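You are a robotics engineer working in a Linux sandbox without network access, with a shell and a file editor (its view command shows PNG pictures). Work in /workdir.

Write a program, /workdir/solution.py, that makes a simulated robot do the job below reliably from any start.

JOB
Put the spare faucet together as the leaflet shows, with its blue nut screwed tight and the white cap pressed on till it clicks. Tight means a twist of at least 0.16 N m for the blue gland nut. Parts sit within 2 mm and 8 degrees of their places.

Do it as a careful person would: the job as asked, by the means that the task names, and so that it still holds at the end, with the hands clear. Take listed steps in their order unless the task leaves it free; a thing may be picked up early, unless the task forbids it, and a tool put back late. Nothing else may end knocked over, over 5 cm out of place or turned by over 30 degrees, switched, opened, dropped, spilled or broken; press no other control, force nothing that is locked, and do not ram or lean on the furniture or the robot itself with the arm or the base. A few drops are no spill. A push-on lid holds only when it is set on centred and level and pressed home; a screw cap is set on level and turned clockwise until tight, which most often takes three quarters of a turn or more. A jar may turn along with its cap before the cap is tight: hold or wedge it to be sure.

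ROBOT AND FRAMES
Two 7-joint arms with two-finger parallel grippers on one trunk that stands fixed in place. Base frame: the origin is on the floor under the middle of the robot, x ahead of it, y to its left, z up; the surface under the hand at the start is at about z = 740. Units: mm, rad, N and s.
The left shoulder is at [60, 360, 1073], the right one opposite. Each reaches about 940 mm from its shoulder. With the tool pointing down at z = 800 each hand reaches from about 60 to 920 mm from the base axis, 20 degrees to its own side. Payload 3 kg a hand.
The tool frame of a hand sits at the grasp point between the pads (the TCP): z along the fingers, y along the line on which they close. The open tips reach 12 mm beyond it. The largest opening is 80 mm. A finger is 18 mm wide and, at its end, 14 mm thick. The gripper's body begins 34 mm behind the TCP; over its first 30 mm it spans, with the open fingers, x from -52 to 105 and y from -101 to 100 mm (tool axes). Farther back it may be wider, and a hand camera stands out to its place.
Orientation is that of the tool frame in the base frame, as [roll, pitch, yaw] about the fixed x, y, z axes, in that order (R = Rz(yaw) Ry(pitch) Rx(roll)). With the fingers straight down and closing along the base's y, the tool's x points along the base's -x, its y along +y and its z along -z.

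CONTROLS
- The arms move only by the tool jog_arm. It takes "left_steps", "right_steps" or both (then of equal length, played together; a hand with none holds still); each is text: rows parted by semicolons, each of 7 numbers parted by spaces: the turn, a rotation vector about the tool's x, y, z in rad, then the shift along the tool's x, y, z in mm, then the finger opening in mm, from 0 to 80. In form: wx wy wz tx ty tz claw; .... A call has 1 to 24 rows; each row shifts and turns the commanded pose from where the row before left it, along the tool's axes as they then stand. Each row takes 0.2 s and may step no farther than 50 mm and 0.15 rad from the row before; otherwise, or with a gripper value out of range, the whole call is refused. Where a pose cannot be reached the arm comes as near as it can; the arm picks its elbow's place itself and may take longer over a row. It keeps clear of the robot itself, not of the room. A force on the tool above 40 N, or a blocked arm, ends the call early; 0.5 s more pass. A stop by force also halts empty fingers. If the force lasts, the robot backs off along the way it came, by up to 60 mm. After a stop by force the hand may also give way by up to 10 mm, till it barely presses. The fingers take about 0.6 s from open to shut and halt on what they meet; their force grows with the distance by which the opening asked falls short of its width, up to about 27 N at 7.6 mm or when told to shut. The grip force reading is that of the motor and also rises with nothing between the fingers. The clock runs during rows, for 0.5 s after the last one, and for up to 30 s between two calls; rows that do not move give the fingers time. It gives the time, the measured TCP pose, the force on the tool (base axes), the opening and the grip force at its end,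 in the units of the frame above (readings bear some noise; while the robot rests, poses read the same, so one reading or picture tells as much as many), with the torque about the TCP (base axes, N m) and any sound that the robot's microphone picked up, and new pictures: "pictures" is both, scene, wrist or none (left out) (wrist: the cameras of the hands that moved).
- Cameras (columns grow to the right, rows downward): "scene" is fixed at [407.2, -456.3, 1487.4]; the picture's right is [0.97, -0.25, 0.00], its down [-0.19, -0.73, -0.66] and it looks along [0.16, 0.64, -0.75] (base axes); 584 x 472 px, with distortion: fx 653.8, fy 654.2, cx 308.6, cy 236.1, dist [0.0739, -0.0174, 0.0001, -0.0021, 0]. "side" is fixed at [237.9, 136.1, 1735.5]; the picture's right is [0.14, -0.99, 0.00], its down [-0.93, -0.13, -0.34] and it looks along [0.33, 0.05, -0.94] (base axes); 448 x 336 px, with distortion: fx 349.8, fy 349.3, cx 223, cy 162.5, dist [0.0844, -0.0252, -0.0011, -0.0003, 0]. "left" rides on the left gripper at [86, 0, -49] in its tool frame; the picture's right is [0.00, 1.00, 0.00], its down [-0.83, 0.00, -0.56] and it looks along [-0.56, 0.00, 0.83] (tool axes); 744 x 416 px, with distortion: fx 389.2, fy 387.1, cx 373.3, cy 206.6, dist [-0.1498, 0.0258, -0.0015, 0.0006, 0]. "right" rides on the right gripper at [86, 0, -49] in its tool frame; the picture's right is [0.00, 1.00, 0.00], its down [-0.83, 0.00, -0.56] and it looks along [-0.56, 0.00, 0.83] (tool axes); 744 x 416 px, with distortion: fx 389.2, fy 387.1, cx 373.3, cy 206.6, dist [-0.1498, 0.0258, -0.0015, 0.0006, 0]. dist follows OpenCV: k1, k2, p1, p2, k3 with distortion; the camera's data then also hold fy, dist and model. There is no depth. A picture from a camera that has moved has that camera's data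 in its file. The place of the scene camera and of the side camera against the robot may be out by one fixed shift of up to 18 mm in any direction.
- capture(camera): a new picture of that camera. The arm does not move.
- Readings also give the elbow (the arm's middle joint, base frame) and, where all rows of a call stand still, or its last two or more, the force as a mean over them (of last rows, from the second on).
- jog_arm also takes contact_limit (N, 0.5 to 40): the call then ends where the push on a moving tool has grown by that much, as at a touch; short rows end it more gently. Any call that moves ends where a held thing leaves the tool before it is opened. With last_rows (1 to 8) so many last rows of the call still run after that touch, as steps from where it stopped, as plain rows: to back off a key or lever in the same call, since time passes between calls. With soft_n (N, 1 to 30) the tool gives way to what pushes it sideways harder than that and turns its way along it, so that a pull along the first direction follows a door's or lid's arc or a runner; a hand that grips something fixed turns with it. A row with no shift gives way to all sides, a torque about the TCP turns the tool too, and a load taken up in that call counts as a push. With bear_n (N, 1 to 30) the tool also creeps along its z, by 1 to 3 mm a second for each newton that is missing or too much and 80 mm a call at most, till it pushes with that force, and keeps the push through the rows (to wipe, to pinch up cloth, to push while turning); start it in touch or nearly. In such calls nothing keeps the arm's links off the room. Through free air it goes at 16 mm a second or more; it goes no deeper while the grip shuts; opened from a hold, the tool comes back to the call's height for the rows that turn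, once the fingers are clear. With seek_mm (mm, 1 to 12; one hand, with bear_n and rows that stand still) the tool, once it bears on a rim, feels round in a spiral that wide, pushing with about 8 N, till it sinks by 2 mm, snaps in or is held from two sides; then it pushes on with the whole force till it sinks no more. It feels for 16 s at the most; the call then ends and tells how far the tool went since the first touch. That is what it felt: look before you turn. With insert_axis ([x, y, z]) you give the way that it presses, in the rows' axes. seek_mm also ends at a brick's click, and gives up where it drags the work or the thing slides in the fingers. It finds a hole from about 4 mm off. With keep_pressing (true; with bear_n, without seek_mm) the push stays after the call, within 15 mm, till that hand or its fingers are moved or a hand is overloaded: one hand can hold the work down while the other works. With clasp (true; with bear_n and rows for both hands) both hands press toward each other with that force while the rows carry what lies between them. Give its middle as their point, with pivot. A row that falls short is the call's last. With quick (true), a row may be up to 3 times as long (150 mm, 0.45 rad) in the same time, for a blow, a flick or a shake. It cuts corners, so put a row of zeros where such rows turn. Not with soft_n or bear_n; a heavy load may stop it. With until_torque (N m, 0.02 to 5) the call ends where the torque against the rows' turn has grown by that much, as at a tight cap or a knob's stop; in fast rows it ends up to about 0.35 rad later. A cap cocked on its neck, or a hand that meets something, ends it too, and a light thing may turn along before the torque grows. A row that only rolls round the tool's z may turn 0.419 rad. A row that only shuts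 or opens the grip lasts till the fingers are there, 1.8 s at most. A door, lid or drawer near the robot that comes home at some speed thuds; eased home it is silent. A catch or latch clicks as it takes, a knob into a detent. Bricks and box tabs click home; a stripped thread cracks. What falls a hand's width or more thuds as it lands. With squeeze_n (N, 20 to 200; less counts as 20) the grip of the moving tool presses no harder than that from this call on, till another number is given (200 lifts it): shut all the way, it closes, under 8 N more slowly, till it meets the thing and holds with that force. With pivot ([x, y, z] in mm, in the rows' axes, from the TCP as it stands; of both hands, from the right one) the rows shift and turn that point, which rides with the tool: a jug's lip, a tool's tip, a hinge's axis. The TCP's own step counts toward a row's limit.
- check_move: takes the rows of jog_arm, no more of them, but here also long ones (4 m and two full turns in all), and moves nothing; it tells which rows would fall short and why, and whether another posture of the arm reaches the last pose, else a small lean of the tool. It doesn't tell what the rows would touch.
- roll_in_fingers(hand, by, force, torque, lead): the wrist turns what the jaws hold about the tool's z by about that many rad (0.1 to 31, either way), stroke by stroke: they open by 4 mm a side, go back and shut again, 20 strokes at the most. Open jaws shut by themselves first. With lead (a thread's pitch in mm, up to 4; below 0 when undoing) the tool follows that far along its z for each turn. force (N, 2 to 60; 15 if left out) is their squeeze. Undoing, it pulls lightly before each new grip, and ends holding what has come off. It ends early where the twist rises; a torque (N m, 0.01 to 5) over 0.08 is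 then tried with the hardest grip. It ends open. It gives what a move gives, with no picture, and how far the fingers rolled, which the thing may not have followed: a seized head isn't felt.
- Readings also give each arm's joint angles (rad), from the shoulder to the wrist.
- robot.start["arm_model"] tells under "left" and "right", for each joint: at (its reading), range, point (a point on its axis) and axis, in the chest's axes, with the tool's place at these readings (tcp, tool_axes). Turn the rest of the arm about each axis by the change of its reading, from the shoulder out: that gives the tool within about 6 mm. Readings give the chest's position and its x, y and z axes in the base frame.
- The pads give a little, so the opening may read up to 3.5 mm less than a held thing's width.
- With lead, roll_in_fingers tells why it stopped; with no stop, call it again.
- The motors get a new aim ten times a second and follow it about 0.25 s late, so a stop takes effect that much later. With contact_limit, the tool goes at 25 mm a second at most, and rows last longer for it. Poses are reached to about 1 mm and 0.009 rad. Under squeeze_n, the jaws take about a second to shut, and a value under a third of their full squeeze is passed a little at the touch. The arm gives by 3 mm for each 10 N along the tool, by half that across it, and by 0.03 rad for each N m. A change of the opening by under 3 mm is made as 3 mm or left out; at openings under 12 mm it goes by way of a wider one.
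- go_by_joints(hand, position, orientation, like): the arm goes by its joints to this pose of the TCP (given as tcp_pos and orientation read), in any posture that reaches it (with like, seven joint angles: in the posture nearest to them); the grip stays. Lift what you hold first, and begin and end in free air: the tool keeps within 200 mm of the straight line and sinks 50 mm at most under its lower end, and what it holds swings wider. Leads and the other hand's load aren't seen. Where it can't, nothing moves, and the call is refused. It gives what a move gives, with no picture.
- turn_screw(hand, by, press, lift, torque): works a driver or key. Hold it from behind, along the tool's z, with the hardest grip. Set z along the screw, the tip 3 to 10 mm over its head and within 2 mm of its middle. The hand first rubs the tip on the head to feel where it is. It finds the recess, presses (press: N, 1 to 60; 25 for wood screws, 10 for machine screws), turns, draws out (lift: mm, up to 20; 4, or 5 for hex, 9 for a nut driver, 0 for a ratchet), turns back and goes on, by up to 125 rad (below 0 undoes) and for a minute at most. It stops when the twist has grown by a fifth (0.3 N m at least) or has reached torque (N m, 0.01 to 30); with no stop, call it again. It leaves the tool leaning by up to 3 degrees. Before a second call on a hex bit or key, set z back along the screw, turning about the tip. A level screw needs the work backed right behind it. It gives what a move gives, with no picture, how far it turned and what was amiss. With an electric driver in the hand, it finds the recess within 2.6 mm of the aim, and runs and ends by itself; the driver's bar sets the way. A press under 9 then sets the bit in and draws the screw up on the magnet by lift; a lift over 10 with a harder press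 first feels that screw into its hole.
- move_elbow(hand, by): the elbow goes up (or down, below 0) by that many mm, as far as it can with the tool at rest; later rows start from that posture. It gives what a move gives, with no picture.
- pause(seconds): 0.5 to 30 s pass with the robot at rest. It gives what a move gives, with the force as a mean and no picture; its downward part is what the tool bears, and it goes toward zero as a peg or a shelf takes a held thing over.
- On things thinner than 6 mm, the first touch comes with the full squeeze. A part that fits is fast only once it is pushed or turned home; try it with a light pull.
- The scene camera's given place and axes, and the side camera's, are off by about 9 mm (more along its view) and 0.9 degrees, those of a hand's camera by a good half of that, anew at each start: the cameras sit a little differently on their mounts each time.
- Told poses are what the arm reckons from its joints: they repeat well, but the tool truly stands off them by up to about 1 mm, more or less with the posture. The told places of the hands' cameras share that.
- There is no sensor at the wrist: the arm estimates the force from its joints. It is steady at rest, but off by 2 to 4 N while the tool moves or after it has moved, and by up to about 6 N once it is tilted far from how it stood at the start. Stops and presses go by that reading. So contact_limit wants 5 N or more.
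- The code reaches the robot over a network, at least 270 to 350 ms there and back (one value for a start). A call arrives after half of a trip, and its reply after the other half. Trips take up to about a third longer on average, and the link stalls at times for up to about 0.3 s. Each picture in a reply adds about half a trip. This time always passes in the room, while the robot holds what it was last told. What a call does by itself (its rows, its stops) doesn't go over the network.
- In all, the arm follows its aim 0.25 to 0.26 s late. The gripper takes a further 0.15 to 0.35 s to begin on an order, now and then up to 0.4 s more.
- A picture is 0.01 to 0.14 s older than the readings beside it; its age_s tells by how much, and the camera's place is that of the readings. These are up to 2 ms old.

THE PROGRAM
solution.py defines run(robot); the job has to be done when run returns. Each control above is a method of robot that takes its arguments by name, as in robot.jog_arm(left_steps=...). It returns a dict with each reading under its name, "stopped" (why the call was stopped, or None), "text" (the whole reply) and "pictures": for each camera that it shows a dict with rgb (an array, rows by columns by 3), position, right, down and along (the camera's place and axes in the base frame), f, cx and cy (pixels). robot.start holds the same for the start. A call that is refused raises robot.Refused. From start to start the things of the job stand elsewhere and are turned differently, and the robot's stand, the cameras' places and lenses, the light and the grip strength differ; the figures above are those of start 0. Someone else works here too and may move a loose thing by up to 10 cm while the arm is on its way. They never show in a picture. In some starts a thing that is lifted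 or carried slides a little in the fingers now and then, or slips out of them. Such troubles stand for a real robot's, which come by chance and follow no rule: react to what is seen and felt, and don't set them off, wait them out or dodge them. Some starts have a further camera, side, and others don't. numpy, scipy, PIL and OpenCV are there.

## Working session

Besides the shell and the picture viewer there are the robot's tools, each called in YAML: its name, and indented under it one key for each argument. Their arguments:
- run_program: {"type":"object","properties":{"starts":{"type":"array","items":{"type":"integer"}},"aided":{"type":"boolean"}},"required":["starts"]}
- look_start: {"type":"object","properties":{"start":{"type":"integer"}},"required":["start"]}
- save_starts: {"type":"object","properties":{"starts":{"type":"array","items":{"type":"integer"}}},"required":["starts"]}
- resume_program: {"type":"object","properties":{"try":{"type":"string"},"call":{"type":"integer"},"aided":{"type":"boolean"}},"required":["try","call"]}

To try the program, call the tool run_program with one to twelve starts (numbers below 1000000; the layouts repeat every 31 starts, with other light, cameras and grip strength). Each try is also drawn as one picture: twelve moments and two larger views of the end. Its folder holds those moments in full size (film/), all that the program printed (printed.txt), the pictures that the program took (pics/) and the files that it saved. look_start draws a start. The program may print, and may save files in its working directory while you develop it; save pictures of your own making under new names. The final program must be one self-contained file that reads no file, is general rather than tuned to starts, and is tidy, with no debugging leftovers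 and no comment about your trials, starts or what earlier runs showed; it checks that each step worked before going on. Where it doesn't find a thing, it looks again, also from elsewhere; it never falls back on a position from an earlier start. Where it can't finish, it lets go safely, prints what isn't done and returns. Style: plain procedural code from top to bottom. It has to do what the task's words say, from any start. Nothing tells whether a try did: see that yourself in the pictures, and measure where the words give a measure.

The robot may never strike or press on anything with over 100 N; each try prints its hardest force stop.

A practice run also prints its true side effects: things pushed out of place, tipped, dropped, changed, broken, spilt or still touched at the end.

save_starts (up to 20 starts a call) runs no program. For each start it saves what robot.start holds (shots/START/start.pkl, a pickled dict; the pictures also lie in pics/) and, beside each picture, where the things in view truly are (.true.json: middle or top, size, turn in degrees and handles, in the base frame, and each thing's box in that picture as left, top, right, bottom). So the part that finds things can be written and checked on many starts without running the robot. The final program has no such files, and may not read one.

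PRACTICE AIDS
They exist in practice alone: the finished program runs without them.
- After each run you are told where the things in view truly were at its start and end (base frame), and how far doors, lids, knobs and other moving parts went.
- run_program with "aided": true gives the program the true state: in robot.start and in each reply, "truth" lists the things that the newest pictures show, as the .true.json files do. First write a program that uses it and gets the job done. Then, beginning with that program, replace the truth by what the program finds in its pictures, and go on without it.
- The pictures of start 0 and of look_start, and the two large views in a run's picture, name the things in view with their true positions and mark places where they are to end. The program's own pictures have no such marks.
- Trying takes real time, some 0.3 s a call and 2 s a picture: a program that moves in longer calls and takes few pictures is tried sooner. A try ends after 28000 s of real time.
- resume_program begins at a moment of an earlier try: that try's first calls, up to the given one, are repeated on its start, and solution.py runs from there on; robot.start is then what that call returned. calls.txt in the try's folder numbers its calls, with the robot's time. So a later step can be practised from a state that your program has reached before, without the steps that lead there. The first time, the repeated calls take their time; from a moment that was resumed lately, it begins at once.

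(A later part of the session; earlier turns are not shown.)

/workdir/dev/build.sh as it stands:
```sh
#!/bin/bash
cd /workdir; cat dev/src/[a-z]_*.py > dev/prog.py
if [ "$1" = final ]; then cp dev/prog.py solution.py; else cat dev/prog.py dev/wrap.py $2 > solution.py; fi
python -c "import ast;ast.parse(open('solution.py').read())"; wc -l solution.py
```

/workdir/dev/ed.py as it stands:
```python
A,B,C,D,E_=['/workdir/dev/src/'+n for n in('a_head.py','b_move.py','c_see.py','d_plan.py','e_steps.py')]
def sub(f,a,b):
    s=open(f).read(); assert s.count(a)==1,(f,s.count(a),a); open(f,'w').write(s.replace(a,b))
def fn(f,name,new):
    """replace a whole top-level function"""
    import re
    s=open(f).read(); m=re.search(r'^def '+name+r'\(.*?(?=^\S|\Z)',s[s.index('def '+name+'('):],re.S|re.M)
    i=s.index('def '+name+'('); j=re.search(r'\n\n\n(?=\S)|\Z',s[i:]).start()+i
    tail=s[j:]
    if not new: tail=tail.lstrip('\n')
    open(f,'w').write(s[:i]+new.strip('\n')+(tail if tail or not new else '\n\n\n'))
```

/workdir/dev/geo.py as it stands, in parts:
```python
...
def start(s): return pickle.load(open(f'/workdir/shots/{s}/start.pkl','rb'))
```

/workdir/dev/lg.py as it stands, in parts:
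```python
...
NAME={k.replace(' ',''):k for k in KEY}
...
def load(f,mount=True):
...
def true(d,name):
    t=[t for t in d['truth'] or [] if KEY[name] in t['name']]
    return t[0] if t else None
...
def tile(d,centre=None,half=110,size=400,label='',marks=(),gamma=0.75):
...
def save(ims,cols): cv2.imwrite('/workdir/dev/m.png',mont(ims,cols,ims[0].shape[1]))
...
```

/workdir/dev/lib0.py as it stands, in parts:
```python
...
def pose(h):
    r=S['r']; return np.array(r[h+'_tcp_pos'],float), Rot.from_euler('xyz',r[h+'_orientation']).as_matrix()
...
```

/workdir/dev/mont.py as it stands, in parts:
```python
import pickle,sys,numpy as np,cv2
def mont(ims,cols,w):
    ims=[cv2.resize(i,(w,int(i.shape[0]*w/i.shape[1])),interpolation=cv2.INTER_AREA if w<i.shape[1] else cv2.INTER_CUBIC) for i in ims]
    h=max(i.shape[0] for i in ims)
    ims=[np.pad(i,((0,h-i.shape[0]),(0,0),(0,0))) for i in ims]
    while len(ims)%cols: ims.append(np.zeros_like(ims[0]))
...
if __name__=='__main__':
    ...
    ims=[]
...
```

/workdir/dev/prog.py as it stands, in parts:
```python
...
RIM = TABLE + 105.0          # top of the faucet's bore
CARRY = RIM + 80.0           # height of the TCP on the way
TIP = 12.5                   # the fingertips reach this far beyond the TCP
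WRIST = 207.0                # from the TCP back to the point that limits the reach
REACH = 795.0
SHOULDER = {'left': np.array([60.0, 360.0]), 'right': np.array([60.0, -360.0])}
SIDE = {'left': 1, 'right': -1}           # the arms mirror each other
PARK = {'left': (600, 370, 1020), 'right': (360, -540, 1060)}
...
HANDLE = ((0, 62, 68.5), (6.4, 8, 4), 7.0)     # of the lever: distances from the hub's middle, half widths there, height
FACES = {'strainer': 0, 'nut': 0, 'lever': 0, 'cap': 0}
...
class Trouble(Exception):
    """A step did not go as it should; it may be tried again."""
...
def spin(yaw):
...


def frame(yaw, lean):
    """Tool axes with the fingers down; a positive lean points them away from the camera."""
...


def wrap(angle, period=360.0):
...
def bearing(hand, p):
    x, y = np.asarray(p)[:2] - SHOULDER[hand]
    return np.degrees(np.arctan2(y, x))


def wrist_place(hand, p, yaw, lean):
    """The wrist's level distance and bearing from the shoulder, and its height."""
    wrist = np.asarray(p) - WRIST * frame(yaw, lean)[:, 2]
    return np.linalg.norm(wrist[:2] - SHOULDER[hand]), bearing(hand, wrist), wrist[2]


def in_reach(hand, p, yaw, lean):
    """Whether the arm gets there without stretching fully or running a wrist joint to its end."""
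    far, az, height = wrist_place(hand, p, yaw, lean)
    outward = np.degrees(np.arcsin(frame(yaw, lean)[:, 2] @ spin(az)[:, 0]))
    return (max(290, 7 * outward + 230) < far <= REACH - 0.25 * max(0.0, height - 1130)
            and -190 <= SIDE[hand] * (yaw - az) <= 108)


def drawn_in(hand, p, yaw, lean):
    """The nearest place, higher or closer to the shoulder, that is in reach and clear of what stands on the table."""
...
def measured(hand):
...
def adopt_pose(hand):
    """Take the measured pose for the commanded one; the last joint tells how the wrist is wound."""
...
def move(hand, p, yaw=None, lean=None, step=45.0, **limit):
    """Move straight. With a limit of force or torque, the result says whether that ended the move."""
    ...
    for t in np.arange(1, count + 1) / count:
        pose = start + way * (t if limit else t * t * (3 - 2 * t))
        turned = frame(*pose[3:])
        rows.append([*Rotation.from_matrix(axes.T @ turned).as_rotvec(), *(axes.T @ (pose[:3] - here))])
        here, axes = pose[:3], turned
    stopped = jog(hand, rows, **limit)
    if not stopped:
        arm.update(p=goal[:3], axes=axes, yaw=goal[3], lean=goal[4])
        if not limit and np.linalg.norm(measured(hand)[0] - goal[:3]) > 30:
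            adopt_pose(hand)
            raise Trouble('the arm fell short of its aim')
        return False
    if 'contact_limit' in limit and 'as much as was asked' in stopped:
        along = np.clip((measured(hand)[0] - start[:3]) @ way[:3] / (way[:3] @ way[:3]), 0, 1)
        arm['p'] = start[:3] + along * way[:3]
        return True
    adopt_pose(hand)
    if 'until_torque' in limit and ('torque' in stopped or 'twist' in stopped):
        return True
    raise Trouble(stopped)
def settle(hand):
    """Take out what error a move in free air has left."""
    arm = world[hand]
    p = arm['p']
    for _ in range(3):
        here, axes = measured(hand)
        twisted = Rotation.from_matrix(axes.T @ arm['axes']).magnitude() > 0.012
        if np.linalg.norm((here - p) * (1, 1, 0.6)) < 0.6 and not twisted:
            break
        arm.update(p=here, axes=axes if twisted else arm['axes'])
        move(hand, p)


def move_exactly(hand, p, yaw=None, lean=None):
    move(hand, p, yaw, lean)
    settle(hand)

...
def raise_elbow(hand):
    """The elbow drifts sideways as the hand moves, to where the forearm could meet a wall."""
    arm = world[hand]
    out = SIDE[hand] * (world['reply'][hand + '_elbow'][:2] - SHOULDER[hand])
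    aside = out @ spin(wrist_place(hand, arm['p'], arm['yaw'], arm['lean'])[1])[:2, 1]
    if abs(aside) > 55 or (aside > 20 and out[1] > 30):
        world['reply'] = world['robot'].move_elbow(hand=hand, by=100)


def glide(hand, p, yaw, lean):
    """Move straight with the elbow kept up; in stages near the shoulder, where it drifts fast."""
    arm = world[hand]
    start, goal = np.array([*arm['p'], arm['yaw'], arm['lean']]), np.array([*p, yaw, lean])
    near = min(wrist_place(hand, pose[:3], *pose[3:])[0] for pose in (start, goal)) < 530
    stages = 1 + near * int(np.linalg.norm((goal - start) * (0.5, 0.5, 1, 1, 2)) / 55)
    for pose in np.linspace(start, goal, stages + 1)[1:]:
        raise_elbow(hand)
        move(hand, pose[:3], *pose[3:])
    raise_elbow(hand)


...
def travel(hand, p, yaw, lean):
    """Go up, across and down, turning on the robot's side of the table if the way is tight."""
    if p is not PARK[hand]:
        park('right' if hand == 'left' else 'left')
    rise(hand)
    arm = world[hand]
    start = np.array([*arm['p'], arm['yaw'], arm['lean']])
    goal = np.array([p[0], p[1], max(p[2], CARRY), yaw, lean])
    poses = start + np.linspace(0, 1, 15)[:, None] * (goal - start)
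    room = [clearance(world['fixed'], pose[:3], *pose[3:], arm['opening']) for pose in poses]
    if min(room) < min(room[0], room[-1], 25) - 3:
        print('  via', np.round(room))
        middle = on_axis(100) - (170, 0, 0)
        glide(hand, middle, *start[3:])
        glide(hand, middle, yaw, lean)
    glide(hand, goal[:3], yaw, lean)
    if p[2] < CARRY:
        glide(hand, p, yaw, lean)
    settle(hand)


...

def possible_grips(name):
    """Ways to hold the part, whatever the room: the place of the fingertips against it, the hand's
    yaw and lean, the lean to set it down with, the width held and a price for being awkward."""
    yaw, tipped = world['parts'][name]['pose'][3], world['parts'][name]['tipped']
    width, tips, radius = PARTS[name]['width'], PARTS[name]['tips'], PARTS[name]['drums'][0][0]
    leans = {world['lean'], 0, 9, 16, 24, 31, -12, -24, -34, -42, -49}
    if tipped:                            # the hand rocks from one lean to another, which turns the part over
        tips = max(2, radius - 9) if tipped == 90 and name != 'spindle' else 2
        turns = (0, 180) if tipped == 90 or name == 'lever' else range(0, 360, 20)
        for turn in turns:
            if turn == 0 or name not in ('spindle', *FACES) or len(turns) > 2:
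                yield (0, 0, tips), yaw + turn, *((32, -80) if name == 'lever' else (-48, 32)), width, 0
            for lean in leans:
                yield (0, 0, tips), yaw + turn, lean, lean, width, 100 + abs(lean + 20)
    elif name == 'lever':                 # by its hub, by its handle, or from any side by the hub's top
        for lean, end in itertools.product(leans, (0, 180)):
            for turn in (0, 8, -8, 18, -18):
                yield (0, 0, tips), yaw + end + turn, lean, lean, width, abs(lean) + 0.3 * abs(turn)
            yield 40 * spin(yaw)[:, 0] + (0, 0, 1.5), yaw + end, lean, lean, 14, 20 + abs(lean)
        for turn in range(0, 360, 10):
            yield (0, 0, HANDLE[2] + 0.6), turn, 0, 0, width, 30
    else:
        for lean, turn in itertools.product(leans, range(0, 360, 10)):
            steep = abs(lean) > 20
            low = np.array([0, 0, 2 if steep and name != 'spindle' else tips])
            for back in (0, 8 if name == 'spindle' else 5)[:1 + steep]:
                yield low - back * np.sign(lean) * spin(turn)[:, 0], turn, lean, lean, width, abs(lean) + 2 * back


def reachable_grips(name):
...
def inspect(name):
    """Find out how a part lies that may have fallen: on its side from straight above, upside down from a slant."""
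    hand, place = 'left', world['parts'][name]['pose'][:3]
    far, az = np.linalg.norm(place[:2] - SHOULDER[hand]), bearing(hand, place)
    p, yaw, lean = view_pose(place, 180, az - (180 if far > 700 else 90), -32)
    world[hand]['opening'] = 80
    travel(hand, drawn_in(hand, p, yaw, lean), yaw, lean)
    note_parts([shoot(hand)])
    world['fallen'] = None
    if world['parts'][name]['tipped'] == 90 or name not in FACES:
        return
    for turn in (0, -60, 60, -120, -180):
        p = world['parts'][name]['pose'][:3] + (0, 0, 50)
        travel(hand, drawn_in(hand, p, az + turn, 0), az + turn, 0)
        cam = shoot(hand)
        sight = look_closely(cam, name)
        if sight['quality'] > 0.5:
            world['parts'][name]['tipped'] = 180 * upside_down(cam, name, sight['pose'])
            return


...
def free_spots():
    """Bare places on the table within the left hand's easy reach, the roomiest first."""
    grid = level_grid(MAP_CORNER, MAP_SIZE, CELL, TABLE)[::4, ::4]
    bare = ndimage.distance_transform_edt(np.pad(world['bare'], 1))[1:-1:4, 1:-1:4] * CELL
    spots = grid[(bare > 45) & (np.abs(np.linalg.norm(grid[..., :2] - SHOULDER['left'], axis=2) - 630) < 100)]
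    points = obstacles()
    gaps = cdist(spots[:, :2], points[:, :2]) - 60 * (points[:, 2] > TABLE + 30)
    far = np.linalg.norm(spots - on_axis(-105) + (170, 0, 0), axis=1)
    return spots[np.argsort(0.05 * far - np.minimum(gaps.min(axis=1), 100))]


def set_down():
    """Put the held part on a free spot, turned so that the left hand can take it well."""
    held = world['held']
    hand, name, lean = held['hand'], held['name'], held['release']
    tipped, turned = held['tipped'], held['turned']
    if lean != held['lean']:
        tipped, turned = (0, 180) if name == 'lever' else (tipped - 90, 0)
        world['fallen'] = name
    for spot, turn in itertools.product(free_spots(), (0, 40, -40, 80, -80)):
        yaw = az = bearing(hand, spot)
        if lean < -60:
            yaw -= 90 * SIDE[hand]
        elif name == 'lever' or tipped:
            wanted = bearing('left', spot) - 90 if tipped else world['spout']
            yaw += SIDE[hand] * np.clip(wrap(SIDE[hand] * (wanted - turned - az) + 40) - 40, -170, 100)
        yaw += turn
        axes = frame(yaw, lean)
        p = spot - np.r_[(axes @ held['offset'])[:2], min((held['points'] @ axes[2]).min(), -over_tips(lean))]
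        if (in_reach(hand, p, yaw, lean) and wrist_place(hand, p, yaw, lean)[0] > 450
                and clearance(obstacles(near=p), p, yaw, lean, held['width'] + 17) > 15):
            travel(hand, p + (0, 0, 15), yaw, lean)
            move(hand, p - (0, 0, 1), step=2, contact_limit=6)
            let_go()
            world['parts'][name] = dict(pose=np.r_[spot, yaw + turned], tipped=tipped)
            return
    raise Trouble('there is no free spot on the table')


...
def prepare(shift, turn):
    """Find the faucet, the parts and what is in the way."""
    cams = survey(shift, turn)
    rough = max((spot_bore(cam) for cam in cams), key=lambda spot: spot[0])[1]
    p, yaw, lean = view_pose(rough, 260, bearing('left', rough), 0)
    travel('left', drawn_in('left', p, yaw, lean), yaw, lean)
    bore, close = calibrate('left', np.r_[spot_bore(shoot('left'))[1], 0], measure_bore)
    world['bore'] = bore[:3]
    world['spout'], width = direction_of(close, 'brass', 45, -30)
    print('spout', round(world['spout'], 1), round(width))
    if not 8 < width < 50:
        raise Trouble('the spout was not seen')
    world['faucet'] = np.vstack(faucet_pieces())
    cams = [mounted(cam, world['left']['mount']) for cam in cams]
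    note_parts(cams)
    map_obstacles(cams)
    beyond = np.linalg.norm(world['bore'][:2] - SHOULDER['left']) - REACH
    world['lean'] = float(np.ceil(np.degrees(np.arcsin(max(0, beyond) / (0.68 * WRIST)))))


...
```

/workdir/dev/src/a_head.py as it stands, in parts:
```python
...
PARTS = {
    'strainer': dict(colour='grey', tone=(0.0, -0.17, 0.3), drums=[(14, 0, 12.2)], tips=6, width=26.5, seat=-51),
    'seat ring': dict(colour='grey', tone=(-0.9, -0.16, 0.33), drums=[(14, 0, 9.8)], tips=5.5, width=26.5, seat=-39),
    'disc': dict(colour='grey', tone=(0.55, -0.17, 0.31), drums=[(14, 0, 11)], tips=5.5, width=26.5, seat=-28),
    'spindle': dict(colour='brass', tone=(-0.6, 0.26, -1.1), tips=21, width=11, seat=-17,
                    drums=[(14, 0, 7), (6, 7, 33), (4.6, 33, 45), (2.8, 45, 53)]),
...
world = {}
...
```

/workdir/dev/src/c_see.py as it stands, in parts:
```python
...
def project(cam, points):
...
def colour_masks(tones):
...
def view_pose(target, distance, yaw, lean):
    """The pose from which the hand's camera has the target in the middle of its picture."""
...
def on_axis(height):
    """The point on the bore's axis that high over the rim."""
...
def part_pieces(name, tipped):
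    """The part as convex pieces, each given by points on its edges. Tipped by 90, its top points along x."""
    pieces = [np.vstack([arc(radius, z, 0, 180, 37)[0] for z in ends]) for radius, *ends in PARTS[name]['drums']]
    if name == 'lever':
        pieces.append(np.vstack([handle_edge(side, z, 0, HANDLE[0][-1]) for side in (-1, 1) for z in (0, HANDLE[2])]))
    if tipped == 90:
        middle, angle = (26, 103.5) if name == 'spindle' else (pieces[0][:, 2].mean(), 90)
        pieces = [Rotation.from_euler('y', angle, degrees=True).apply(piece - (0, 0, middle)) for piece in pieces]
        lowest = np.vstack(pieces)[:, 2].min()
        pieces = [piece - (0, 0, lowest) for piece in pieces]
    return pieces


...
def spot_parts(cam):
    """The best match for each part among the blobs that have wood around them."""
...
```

View /workdir/dev/m.png

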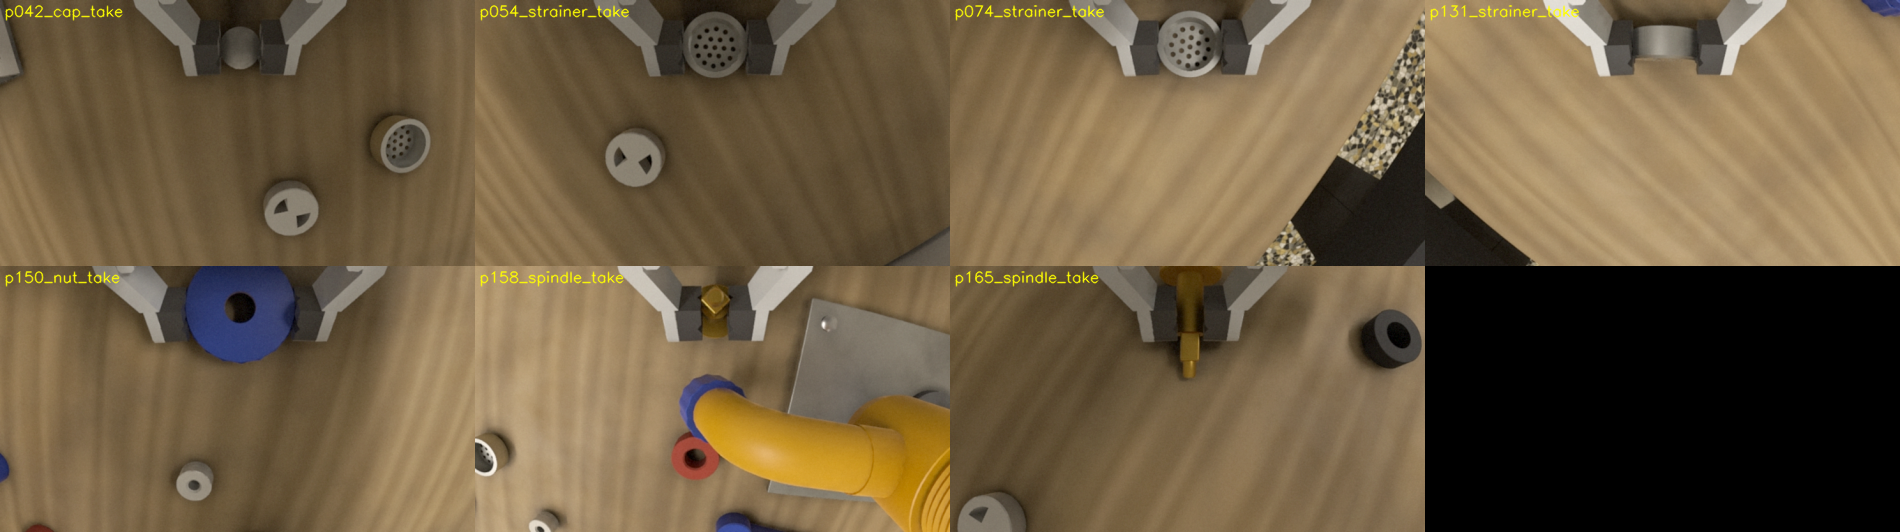

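```bash
cd /workdir && awk '$1>=958 && $1<=968' runs/037_start219/log.txt | cut -c1-150; awk '$1>=745 && $1<=757' runs/037_start219/log.txt | cut -c1-150; python - <<'EOF'
import pickle,glob
s=pickle.load(open(sorted(glob.glob('/workdir/shots/*/start.pkl'))[0],'rb'))
m=s['arm_model']['left']
for k,v in m.items(): print(k,v)
EOF
```

```text
958 1606.2 move<glide<rise<travel l [620.6, -88.6, 924.2] y-137.2 l-0.1 F[-0.3, 0.2, -1.0] Tz-0.18 o28.1 e[ 289  227 1264]   
959 1612.2 move<glide<travel<gallery l [641.9, -81.5, 924.5] y-14.2 l-0.0 F[-0.6, 0.2, -1.3] Tz-0.3 o28.1 e[ 273  194 1257]   
960 1613.8 move<glide<travel<gallery l [643.2, -81.7, 924.8] y-7.5 l0.1 F[-0.8, 0.5, -1.1] Tz-0.23 o28.1 e[ 272  192 1256]   
961 1615.8 move<glide<travel<gallery l [642.8, -81.7, 798.0] y-7.5 l0.0 F[-0.9, 0.1, -0.1] Tz-0.28 o28.1 e[ 297  173 1199]   
963 1618.6 move<glide<rise<travel l [642.7, -81.9, 924.3] y-7.5 l0.1 F[-0.7, 0.6, -1.6] Tz-0.34 o28.1 e[ 270  190 1256]   
964 1622.6 move<glide<travel<approach l [635.2, -80.1, 924.3] y-67.2 l-23.9 F[-1.3, -1.4, -0.3] Tz-0.33 o28.1 e[ 306  148 1101]   
965 1624.4 move<glide<travel<approach l [634.4, -80.0, 924.6] y-73.4 l-27.0 F[-1.5, -0.7, -0.8] Tz-0.46 o28.1 e[ 299  141 1117]   
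966 1625.7 move<glide<travel<approach l [634.4, -82.1, 916.4] y-73.5 l-26.9 F[-1.0, -0.2, -1.7] Tz-0.26 o28.1 e[ 299  140 1106]   
967 1627.0 move<glide<rise<recover l [633.9, -81.6, 918.3] y-73.5 l-26.7 F[-0.7, -1.4, -2.3] Tz-0.29 o28.1 e[ 300  141 1105]   
968 1628.9 move<glide<travel<survey l [601.1, 0.9, 942.9] y-59.3 l-24.4 F[-0.1, -1.3, -0.4] Tz-0.24 o28.1 e[ 260  187 1264]   
745 1234.8 move<settle<travel<approach l [534.3, -77.8, 820.5] y-19.0 l-45.3 F[-1.2, 0.2, 0.1] Tz-0.38 o60.9 e[ 318  161 1053]   
747 1236.9 move<move_exactly<approach<take l [533.0, -76.2, 795.8] y-19.0 l-45.3 F[-0.8, -0.5, 0.6] Tz-0.33 o60.9 e[ 317  162 1036]   
748 1238.2 move<settle<move_exactly<approach l [531.3, -76.6, 794.9] y-19.0 l-45.3 F[-0.2, -0.5, -0.1] Tz-0.4 o60.9 e[ 319  161 1059]   
749 1239.3 move<settle<move_exactly<approach l [531.6, -76.3, 793.3] y-18.9 l-45.5 F[-0.3, -1.3, 0.0] Tz-0.4 o60.9 e[ 318  162 1041]   
750 1240.4 move<settle<move_exactly<approach l [529.8, -76.9, 792.6] y-18.9 l-45.7 F[-0.2, -1.4, 1.2] Tz-0.35 o60.9 e[ 320  163 1050]   
752 1242.3 move<take<_run l [530.0, -76.9, 792.7] y-19.0 l-45.7 F[-0.2, -1.2, 1.3] Tz-0.34 o60.9 e[ 320  163 1051]   
753 1244.2 move<lower<take<_run l [529.2, -75.2, 775.5] y-19.0 l-45.5 F[-0.2, 0.6, 2.5] Tz-0.22 o60.9 e[ 320  165 1042] {'contact_limit': 9}  
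754 1245.4 move<settle<lower<take l [529.3, -75.3, 774.9] y-19.0 l-45.6 F[-0.6, 0.7, 2.8] Tz-0.26 o60.9 e[ 319  164 1037]   
755 1246.5 move<settle<lower<take l [527.7, -76.0, 773.6] y-19.1 l-45.7 F[-0.4, 0.8, 2.8] Tz-0.21 o60.9 e[ 319  164 1038]   
756 1247.6 move<settle<lower<take l [528.0, -75.8, 772.6] y-19.1 l-45.7 F[-0.4, 0.8, 2.8] Tz-0.25 o60.9 e[ 319  164 1038]   
757 1249.7 set_fingers<take<_run l [527.5, -75.8, 772.8] y-19.3 l-45.7 F[-0.5, 0.6, 1.7] Tz-0.28 o0.0 e[ 320  165 1043]   
at [-0.04328, -0.22218, -0.00401, 2.44556, -0.0014, 0.91839, -0.04643]
range [[-2.86234, 2.86234], [-1.72788, 1.72788], [-2.86234, 2.86234], [0.10472, 3.03687], [-2.86234, 2.86234], [-0.57596, 3.12414], [-3.64774, 2.07694]]
point [[60.0, 360.0, 0.0], [60.0, 360.0, 0.0], [-9.6, 357.0, 308.2], [70.8, 360.8, 326.4], [425.6, 377.4, 158.8], [425.6, 377.4, 158.8], [513.5, 381.5, 51.8]]
axis [[0.0, 0.0, -1.0], [-0.0432, 0.9991, 0.0], [0.2202, 0.0095, -0.9754], [-0.0471, 0.9989, -0.0009], [-0.7937, -0.0369, 0.6071], [-0.0462, 0.9989, 0.0002], [0.0, -0.0002, 1.0]]
slides [False, False, False, False, False, False, False]
tcp [513.5, 381.5, -48.2]
tool_axes [[-1.0, 0.0001, 0.0], [0.0001, 1.0, 0.0002], [0.0, 0.0002, -1.0]]
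```

```bash
cd /workdir && cat > dev/t_lie.py <<'EOF'
import sys; sys.path.insert(0,'dev')
from lg import *
ims=[]; names=sys.argv[2].split(',')
for f in sorted(sum([glob.glob(f'runs/{a}*/p*.pkl') for a in sys.argv[1].split(',')],[])):
    d=pickle.load(open(f,'rb')); n=NAME.get(os.path.basename(f).split('_')[1])
    if n not in names or 'held' in d['world'] or 'bore' not in d['world']: continue
    t=true(d,n)
    if not t or not 60<t['tilt']<120: continue
    d=load(f); cam=d['cam']; c=project(cam,np.array(t['centre'],float)); v=cam['position']-t['centre']; dist=np.linalg.norm(v)
    if not (25<c[0]<720 and 25<c[1]<390): continue
    world['fallen']=n; s=spot_parts(cam).get(n)
    lab=f"{d['n']} {dist:.0f} e{np.degrees(np.arcsin(v[2]/dist)):.0f} "+(f"{s['score']:.2f} t{s['tipped']}" if s else '-')
    print(f[5:8],n,d['tag'],lab,s and (np.round(s['pose'][:2]-t['centre'][:2]),round(wrap(s['pose'][3]-t['yaw']-90,180))))
    m=colour_masks(cam['tones'])[PARTS[n]['colour']]; e=m&~ndimage.binary_erosion(m); d['rgb']=d['rgb'].copy(); d['rgb'][e]=(0,255,0)
    ims.append(tile(d,c,half=389*(45 if n in('lever','spindle','nut') else 28)/dist,size=190,label=lab))
save(ims[:60],10)
EOF
python dev/t_lie.py 036,037 strainer
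```

```text
036 strainer gallery 55 384 e67 0.67 t90 (array([-1.,  0.]), 13)
036 strainer gallery 56 238 e55 - None
036 strainer gallery 57 136 e56 0.77 t0 (array([2., 3.]), -59)
036 strainer gallery 58 124 e51 0.53 t0 (array([ -4., -13.]), -59)
036 strainer gallery 59 96 e80 - None
036 strainer approach 60 139 e52 0.75 t0 (array([2., 4.]), -59)
036 strainer approach 61 115 e42 0.60 t0 (array([-1., -1.]), -59)
036 strainer gallery 63 390 e65 0.66 t90 (array([-1., -1.]), 57)
036 strainer gallery 64 244 e53 0.68 t90 (array([ 0., -2.]), 13)
036 strainer gallery 65 138 e54 - None
036 strainer gallery 66 125 e50 0.73 t90 (array([-1., -4.]), -3)
036 strainer gallery 67 100 e72 0.74 t90 (array([-1., -1.]), 13)
037 strainer inspect 75 177 e87 - None
037 strainer gallery 76 396 e66 0.65 t90 (array([1., 0.]), -2)
037 strainer gallery 77 123 e59 0.72 t0 (array([-5., -2.]), -42)
037 strainer gallery 78 130 e55 0.58 t90 (array([5., 1.]), 18)
037 strainer approach 79 165 e88 - None
037 strainer survey 80 529 e46 - None
037 strainer survey 83 378 e85 - None
037 strainer survey 87 390 e75 0.67 t90 (array([-1.,  2.]), -14)
037 strainer inspect 88 176 e90 - None
037 strainer approach 89 166 e85 - None
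037 strainer survey 90 529 e46 - None
037 strainer survey 93 378 e85 - None
037 strainer survey 97 389 e75 0.66 t90 (array([-1.,  2.]), -14)
037 strainer inspect 98 176 e89 - None
037 strainer approach 99 166 e85 - None
037 strainer survey 100 529 e46 - None
037 strainer survey 103 378 e85 - None
037 strainer survey 107 390 e75 0.65 t90 (array([-1.,  2.]), -10)
037 strainer inspect 108 175 e89 - None
037 strainer approach 109 166 e86 - None
037 strainer survey 110 530 e46 - None
037 strainer survey 113 378 e85 - None
037 strainer survey 117 389 e75 0.66 t90 (array([-2.,  2.]), -10)
037 strainer inspect 118 176 e89 - None
037 strainer approach 119 166 e85 - None
037 strainer survey 120 529 e46 - None
037 strainer survey 123 379 e85 0.65 t90 (array([-1.,  1.]), -10)
037 strainer inspect 124 177 e90 - None
037 strainer approach 125 166 e86 0.65 t90 (array([-0.,  0.]), 6)
037 strainer approach 126 166 e86 0.70 t90 (array([-0.,  0.]), 6)
037 strainer approach 127 133 e85 0.66 t90 (array([-0.,  1.]), -6)
037 strainer approach 128 166 e86 0.64 t90 (array([-0.,  0.]), 2)
037 strainer approach 129 166 e86 0.70 t90 (array([-0.,  1.]), 2)
037 strainer approach 130 133 e85 0.66 t90 (array([-0.,  1.]), 2)
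```

View /workdir/dev/m.png

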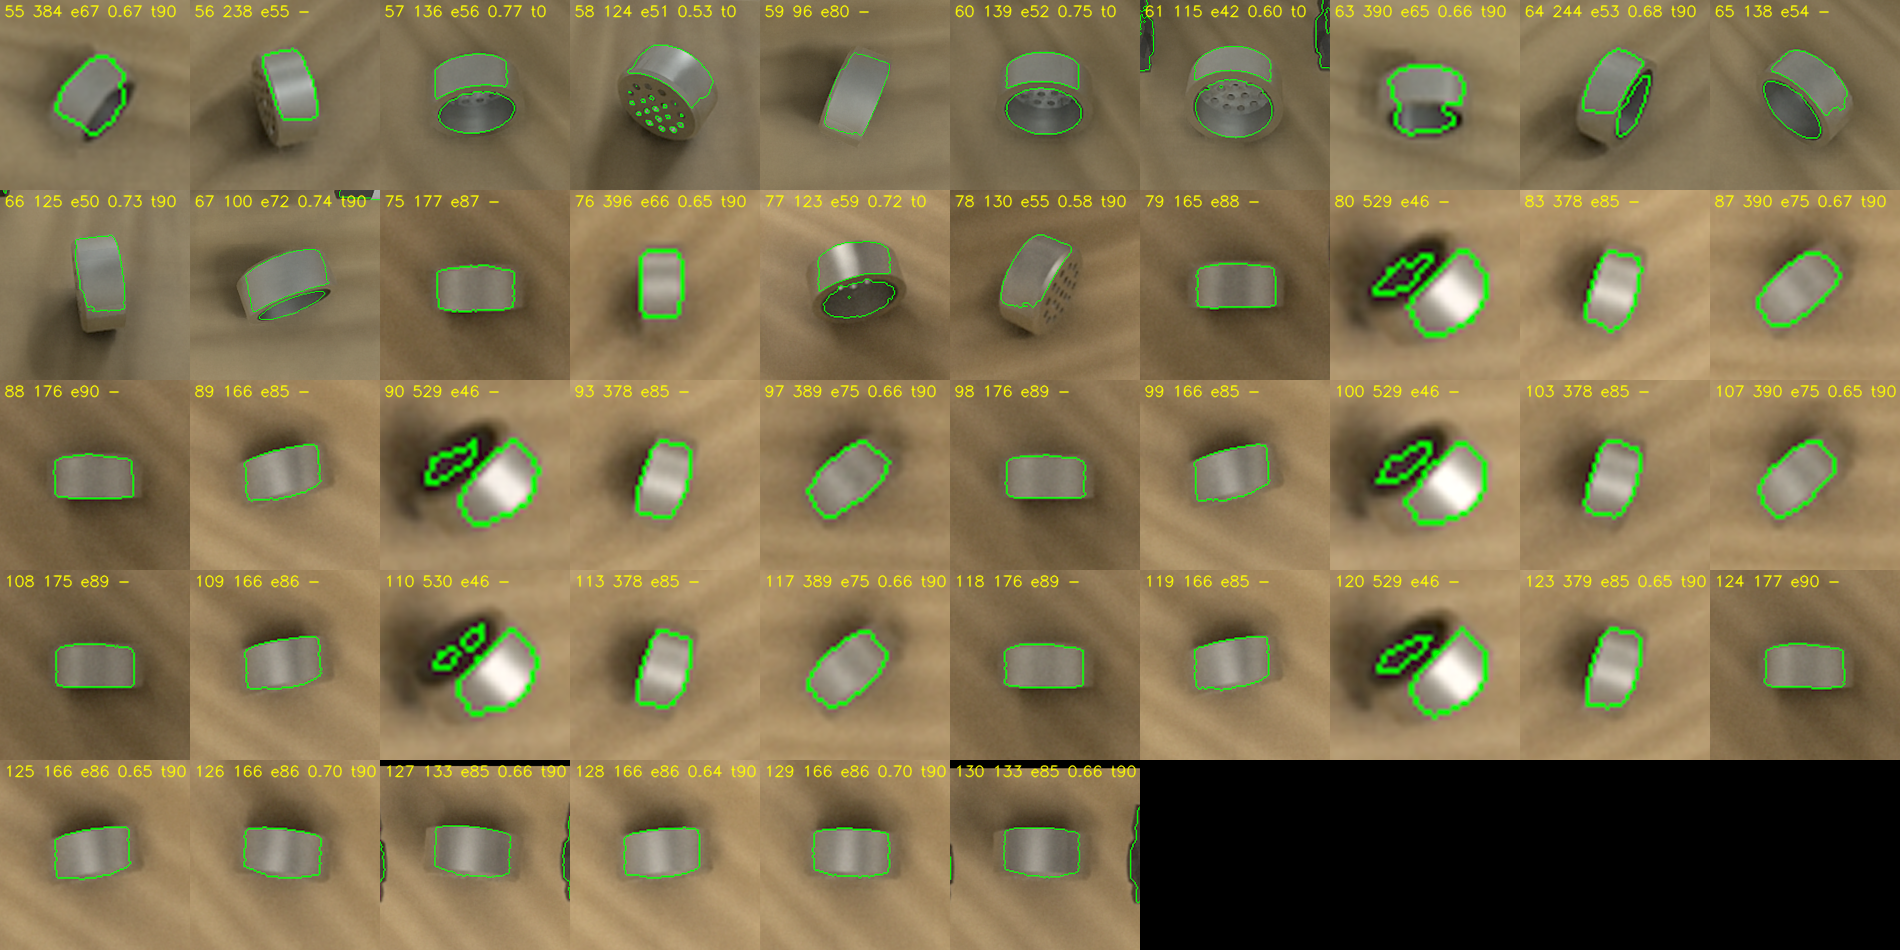

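```bash
cd /workdir && cat > /tmp/e.py <<'EOF'
import sys; sys.path.insert(0,'dev')
from ed import *
sub(C,'''    if tipped == 90:
        yaws = range(0, 360 if name == 'spindle' else 180, 4)
    elif name == 'strainer':              # its polished side mirrors the wood
        pieces = [pieces[0] * (1, 1, 0.3) + (0, 0, 8.4)]
    elif name == 'lever':
''','''    if name == 'strainer':                # its polished sides mirror the wood
        pieces = [pieces[0][pieces[0][:, 2] > 21] if tipped == 90 else pieces[0] * (1, 1, 0.3) + (0, 0, 8.4)]
    if tipped == 90:
        yaws = range(0, 360 if name == 'spindle' else 180, 4) if name == world['fallen'] else world['parts'][name]['pose'][3:]
    elif name == 'lever':
''')
sub(A,'''WRIST = 207.0                # from the TCP back to the point that limits the reach
REACH = 795.0
SHOULDER = {'left': np.array([60.0, 360.0]), 'right': np.array([60.0, -360.0])}
''','''WRIST = 207.0                # from the TCP back to the wrist
WRIST_OFFSET = 88.0          # from there sideways to the end of the forearm
ARM = 710.0                  # from the shoulder to the end of the forearm, not quite stretched
SHOULDER = {'left': np.array([60.0, 360.0, 1073.0]), 'right': np.array([60.0, -360.0, 1073.0])}
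''')
sub(B,"x, y = np.asarray(p)[:2] - SHOULDER[hand]\n","x, y = np.asarray(p)[:2] - SHOULDER[hand][:2]\n")
fn(B,'wrist_place','''def distance(hand, p):
    return np.linalg.norm(np.asarray(p)[..., :2] - SHOULDER[hand][:2], axis=-1)


def wrist_at(p, yaw, lean):
    return np.asarray(p) - WRIST * frame(yaw, lean)[:, 2]
''')
fn(B,'in_reach','''def in_reach(hand, p, yaw, lean):
    """Whether the arm gets there without stretching fully or running a wrist joint to its end."""
    fingers = frame(yaw, lean)[:, 2]
    wrist = p - WRIST * fingers
    arm, az = wrist - SHOULDER[hand], bearing(hand, wrist)
    stretch = np.hypot(arm @ fingers, np.sqrt(arm @ arm - (arm @ fingers) ** 2) - WRIST_OFFSET)
    outward = np.degrees(np.arcsin(fingers @ spin(az)[:, 0]))
    return stretch <= ARM and distance(hand, wrist) > max(290, 7 * outward + 230) and -190 <= SIDE[hand] * (yaw - az) <= 108
''')
sub(B,'''    out = SIDE[hand] * (world['reply'][hand + '_elbow'][:2] - SHOULDER[hand])
    aside = out @ spin(wrist_place(hand, arm['p'], arm['yaw'], arm['lean'])[1])[:2, 1]
''','''    out = SIDE[hand] * (world['reply'][hand + '_elbow'] - SHOULDER[hand])
    aside = out @ spin(bearing(hand, wrist_at(arm['p'], arm['yaw'], arm['lean'])))[:, 1]
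''')
sub(B,"near = min(wrist_place(hand, pose[:3], *pose[3:])[0] for pose in (start, goal)) < 530","near = min(distance(hand, wrist_at(pose[:3], *pose[3:])) for pose in (start, goal)) < 530")
sub(B,'''    if min(room) < min(room[0], room[-1], 25) - 3:
        print('  via', np.round(room))
        middle = on_axis(100) - (170, 0, 0)
''','''    if min(room) < min(room[0], room[-1], 25) - 3 or not all(in_reach(hand, pose[:3], *pose[3:]) for pose in poses[2:-2]):
        print('  via', round(min(room)))
        middle = np.r_[SHOULDER[hand][:2] + 560 * spin(bearing(hand, world.get('bore', p)))[:2, 0], CARRY + 20]
''')
sub(B,'''            break
        arm.update(p=here, axes=axes if twisted else arm['axes'])
        move(hand, p)
''','''            return
        arm.update(p=here, axes=axes if twisted else arm['axes'])
        move(hand, p)
    if np.linalg.norm(measured(hand)[0] - p) > 6:
        adopt_pose(hand)
        raise Trouble('the arm does not get there')
''')
sub(B,'''        if not limit and np.linalg.norm(measured(hand)[0] - goal[:3]) > 30:
            adopt_pose(hand)
            raise Trouble('the arm fell short of its aim')
''','''        if not limit and np.linalg.norm(measured(hand)[0] - goal[:3]) > 15:
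            adopt_pose(hand)
            raise Trouble('the arm fell short of its aim')
''')
sub(D,"(np.abs(np.linalg.norm(grid[..., :2] - SHOULDER['left'], axis=2) - 630) < 100)]","(np.abs(distance('left', grid) - 630) < 100)]")
sub(D,"wrist_place(hand, p, yaw, lean)[0] > 450","distance(hand, wrist_at(p, yaw, lean)) > 450")
sub(D,'''    far, az = np.linalg.norm(place[:2] - SHOULDER[hand]), bearing(hand, place)
    p, yaw, lean = view_pose(place, 180, az - (180 if far > 700 else 90), -32)''','''    az = bearing(hand, place)
    p, yaw, lean = view_pose(place, 180, az - (180 if distance(hand, place) > 700 else 90), -32)''')
sub(E_,'''    beyond = np.linalg.norm(world['bore'][:2] - SHOULDER['left']) - REACH
    world['lean'] = float(np.ceil(np.degrees(np.arcsin(max(0, beyond) / (0.68 * WRIST)))))
''','''    aslant = bearing('left', bore) + 46
    world['lean'] = next((lean for lean in range(20) if in_reach('left', on_axis(CARRY - RIM), aslant, lean)), 20)
''')
fn(D,'possible_grips','''def possible_grips(name):
    """Ways to hold the part, whatever the room: the place of the fingertips against it, the hand's
    yaw and lean, the lean to set it down with, the width held and a price for being awkward."""
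    yaw, tipped = world['parts'][name]['pose'][3], world['parts'][name]['tipped']
    width, tips, radius = PARTS[name]['width'], PARTS[name]['tips'], PARTS[name]['drums'][0][0]
    leans = {world['lean'], 0, 9, 16, 24, 31, -12, -24, -34, -42, -49}
    turns, lowest = range(0, 360, 10), tips if name == 'spindle' else 2
    if tipped == 90:
        turns = (yaw, yaw + 180)
        tips = lowest = 2 if name == 'spindle' else max(2, radius - 9)
    if tipped and name == 'lever':        # stood on the end of its handle, it topples the right way up
        yield (0, 0, lowest), yaw, 32, -80, width, -100
    elif tipped:                          # rocking the hand turns the part by a quarter
        for turn in turns[:1] if tipped == 90 and name in ('spindle', *FACES) else turns:
            yield (0, 0, lowest), turn, -48, 32, width, -100
    if name == 'lever':                   # by its hub, by its handle, or from any side by the hub's top
        for lean, end in itertools.product(leans, (0, 180)):
            for turn in (0, 8, -8, 18, -18):
                yield (0, 0, tips), yaw + end + turn, lean, lean, width, abs(lean) + 0.3 * abs(turn)
            yield 40 * spin(yaw)[:, 0] + (0, 0, 1.5), yaw + end, lean, lean, 14, 20 + abs(lean)
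        for turn in [] if tipped else turns:
            yield (0, 0, HANDLE[2] + 0.6), turn, 0, 0, width, 30
    else:
        for lean, turn in itertools.product(leans, turns):
            steep = abs(lean) > 20
            for back in (0, 8 if name == 'spindle' else 5)[:1 + (steep and tipped != 90)]:
                place = (0, 0, lowest if steep else tips) - back * np.sign(lean) * spin(turn)[:, 0]
                yield place, turn, lean, lean, width, abs(lean + 30 * (tipped == 90)) + 2 * back
''')
sub(D,'''        tipped, turned = (0, 180) if name == 'lever' else (tipped - 90, 0)
        world['fallen'] = name
''','''        tipped, turned = (0, 180) if name == 'lever' else (tipped - 90, 0)
    if held['tipped']:
        world['fallen'] = name
''')
EOF
python /tmp/e.py; dev/build.sh; grep -n "REACH\|wrist_place" dev/prog.py dev/*.py | head; grep -n "def view_pose" -A3 dev/src/c_see.py; python dev/t_lie.py 036,037 strainer | awk '{print $3,$4,$5,$6,$7,$8,$9,$10,$11,$12,$13,$14}' | sed 's/(array//' | grep -v survey | head -34 | paste - - | column -t -s$'\t';  python dev/t_lie.py 036,037 'disc,seat ring,packing ring,nut,spindle,cap' | sed 's/(array//;s/ ring//' | cut -c5- | paste - - | column -t -s$'\t'
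```

```text
1302 solution.py
74:def view_pose(target, distance, yaw, lean):
75-    """The pose from which the hand's camera has the target in the middle of its picture."""
76-    return np.asarray(target, float) - frame(yaw, lean) @ (CAMERA + distance * SIGHT), yaw, lean
77-bash: column: command not found
bash: column: command not found
```

```bash
cd /workdir && sed -i 's/def view_pose(target, distance, yaw, lean)/def view_pose(target, far, yaw, lean)/; s/(CAMERA + distance \* SIGHT)/(CAMERA + far * SIGHT)/' dev/src/c_see.py && dev/build.sh && python dev/t_lie.py 036,037 strainer | awk '{print $4,$5,$6,$7,$8,$9,$10,$11,$12,$13,$14}' | sed 's/(array//' | paste - - - ;  python dev/t_lie.py 036,037 'disc,seat ring,packing ring,nut,spindle,cap' | sed 's/(array//;s/ ring//;s/gallery//;s/approach//' | cut -c5- | paste - - -
```

```text
1302 solution.py
55 384 e67 0.82 t90 ([-4., -1.]), 1)   	56 238 e55 - None      	57 136 e56 0.77 t0 ([2., 3.]), -59)   
58 124 e51 0.83 t90 ([-2., -0.]), -3)   	59 96 e80 0.71 t90 ([-1., -0.]), 5)   	60 139 e52 0.75 t0 ([2., 4.]), -59)   
61 115 e42 0.80 t90 ([ -8., -14.]), -27)  	63 390 e65 0.73 t90 ([-5., -2.]), 73)   	64 244 e53 0.71 t90 ([-4., 3.]), 9)   
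65 138 e54 0.64 t90 ([-0., -2.]), -3)   	66 125 e50 0.77 t90 ([-2., 3.]), -3)   	67 100 e72 0.82 t90 ([-3., 0.]), 1)   
75 177 e87 - None      	76 396 e66 0.91 t90 ([-2., 3.]), -2)   	77 123 e59 0.72 t0 ([-5., -2.]), -42)   
78 130 e55 0.82 t90 ([-1., 2.]), 6)   	79 165 e88 - None      	80 529 e46 - None      
83 378 e85 0.77 t90 ([-1., 2.]), 2)   	87 390 e75 0.89 t90 ([-1., -1.]), 2)   	88 176 e90 - None      
89 166 e85 0.81 t90 ([-1., 0.]), 2)   	90 529 e46 - None      	93 378 e85 0.75 t90 ([-1., 2.]), 2)   
97 389 e75 0.89 t90 ([-1., -1.]), -2)   	98 176 e89 - None      	99 166 e85 0.81 t90 ([-1., 1.]), 2)   
100 529 e46 - None      	103 378 e85 0.72 t90 ([-1., 2.]), 2)   	107 390 e75 0.90 t90 ([-1., -0.]), 2)   
108 175 e89 - None      	109 166 e86 0.81 t90 ([-1., 0.]), -2)   	110 530 e46 - None      
113 378 e85 - None      	117 389 e75 0.90 t90 ([-1., -1.]), -2)   	118 176 e89 - None      
119 166 e85 0.80 t90 ([-1., 0.]), 2)   	120 529 e46 - None      	123 379 e85 0.84 t90 ([-1., 1.]), 2)   
124 177 e90 - None      	125 166 e86 0.83 t90 ([-1., 0.]), -2)   	126 166 e86 0.88 t90 ([-1., 0.]), 2)   
127 133 e85 0.85 t90 ([-1., 0.]), 2)   	128 166 e86 0.83 t90 ([-1., 0.]), 2)   	129 166 e86 0.89 t90 ([-1., 0.]), 2)   
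130 133 e85 0.85 t90 ([-1., 0.]), -2)   		
nut  42 377 e66 0.94 t90 ([-2.,  0.]), 4)	nut  43 236 e52 - None	nut  44 125 e56 0.98 t90 ([-0., -0.]), 0)
nut  45 120 e46 0.56 t90 ([ 7., -7.]), 12)	nut  46 89 e75 0.95 t90 ([-0., -1.]), 0)	disc  76 387 e66 0.85 t90 ([-0.,  1.]), 12)
disc  77 239 e55 0.73 t90 ([-0., -2.]), 12)	disc  78 138 e54 0.91 t90 ([0., 0.]), -8)	disc  79 120 e53 0.62 t90 ([-1.,  0.]), -4)
disc  80 98 e77 0.76 t90 ([ 1., -1.]), 8)	disc  81 160 e83 0.84 t90 ([0., 0.]), -4)	disc  82 128 e81 0.80 t90 ([ 0., -0.]), -4)
seat  97 388 e66 - None	seat  98 243 e54 - None	seat  99 137 e56 - None
seat  100 126 e51 - None	seat  101 106 e65 - None	packing  110 394 e64 0.89 t90 ([-1.,  1.]), -6)
packing  111 249 e52 0.94 t90 ([0., 1.]), -10)	packing  112 142 e53 0.93 t90 ([-0., -0.]), -2)	packing  113 126 e50 0.95 t90 ([0., 0.]), -2)
packing  114 119 e53 - None	spindle inspect 159 184 e79 0.90 t90 ([0., 0.]), 1)	spindle  160 401 e66 0.85 t90 ([-1., -0.]), 1)
spindle  161 132 e57 0.90 t90 ([0., 1.]), 1)	spindle  162 132 e57 0.89 t90 ([-0.,  0.]), -3)	spindle  163 163 e70 0.91 t90 ([-0.,  0.]), 1)
spindle  164 132 e66 0.91 t90 ([-0.,  0.]), 1)	spindle  166 402 e66 0.82 t90 ([-2.,  1.]), -4)	spindle  167 132 e57 0.90 t90 ([ 0., -1.]), 0)
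spindle  168 132 e56 0.92 t90 ([-1., -1.]), 0)	spindle survey 169 608 e39 0.79 t90 ([-2.,  3.]), 0)	spindle survey 171 393 e62 0.85 t90 ([-1.,  0.]), 0)
spindle survey 172 447 e59 0.73 t90 ([-3.,  1.]), 0)	spindle inspect 173 181 e90 0.88 t90 ([ 0., -1.]), 0)	spindle  174 401 e66 0.82 t90 ([-1.,  1.]), 0)
spindle  175 132 e57 0.90 t90 ([ 0., -1.]), 0)	spindle  176 133 e57 0.91 t90 ([-1., -1.]), 0)	
```

```bash
cd /workdir && cat > /tmp/t.py <<'EOF'
import sys; sys.path.insert(0,'dev')
from lg import *
om=prog.match_blob
for run,k,n in [('037',75,'strainer'),('037',79,'strainer'),('037',88,'strainer'),('037',89,'strainer'),('037',113,'strainer'),('036',56,'strainer'),('036',79,'disc'),('036',80,'disc'),('036',77,'disc')]:
    d=load(glob.glob(f'runs/{run}*/p{k:03d}*')[0]); world['fallen']=n; t=np.array(true(d,n)['centre']); out=[]
    def mb(cam,name,tipped,blob,corner,hidden):
        m=om(cam,name,tipped,blob,corner,hidden)
        if np.linalg.norm(m['pose'][:2]-t[:2])<20: out.append((m,round(m['score'],2)))
        return m
    prog.match_blob=mb; prog.spot_parts(d['cam'])
    print(k,[(m['name'],m['tipped'],float(s),round(float(m['score']),2)) for m,s in out])
EOF
python /tmp/t.py
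```

```text
75 [('strainer', 0, 0.47, 0.09), ('strainer', 90, 0.92, 0.54), ('seat ring', 0, 0.48, -1.7), ('disc', 0, 0.48, 0.48), ('cap', 0, 0.66, 0.66)]
79 [('strainer', 0, 0.46, -0.01), ('strainer', 90, 0.89, 0.43), ('seat ring', 0, 0.47, -1.8), ('disc', 0, 0.46, 0.46), ('cap', 0, 0.63, 0.63)]
88 [('strainer', 0, 0.47, 0.11), ('strainer', 90, 0.9, 0.55), ('seat ring', 0, 0.49, -1.67), ('disc', 0, 0.48, 0.48), ('cap', 0, 0.64, 0.64)]
89 [('strainer', 0, 0.45, 0.39), ('strainer', 90, 0.87, 0.81), ('seat ring', 0, 0.46, -1.4), ('disc', 0, 0.46, 0.42), ('cap', 0, 0.69, 0.66)]
113 [('strainer', 0, 0.42, 0.26), ('strainer', 90, 0.86, 0.7), ('seat ring', 0, 0.42, -1.54), ('disc', 0, 0.42, 0.42), ('cap', 0, 0.71, 0.71)]
56 [('strainer', 0, 0.47, 0.24), ('strainer', 90, 0.82, 0.6), ('seat ring', 0, 0.42, -1.61), ('disc', 0, 0.4, 0.4), ('cap', 0, 0.71, 0.71)]
79 [('strainer', 90, 0.44, 0.44), ('seat ring', 0, 0.58, -1.09), ('disc', 0, 0.58, 0.34), ('disc', 90, 0.86, 0.62), ('cap', 0, 0.62, 0.39)]
80 [('strainer', 90, 0.44, 0.31), ('seat ring', 0, 0.56, -1.38), ('disc', 0, 0.55, 0.55), ('disc', 90, 0.76, 0.76), ('cap', 0, 0.55, 0.55)]
77 [('strainer', 90, 0.54, 0.28), ('seat ring', 0, 0.53, -1.52), ('disc', 0, 0.52, 0.52), ('disc', 90, 0.73, 0.73), ('cap', 0, 0.7, 0.7)]
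```

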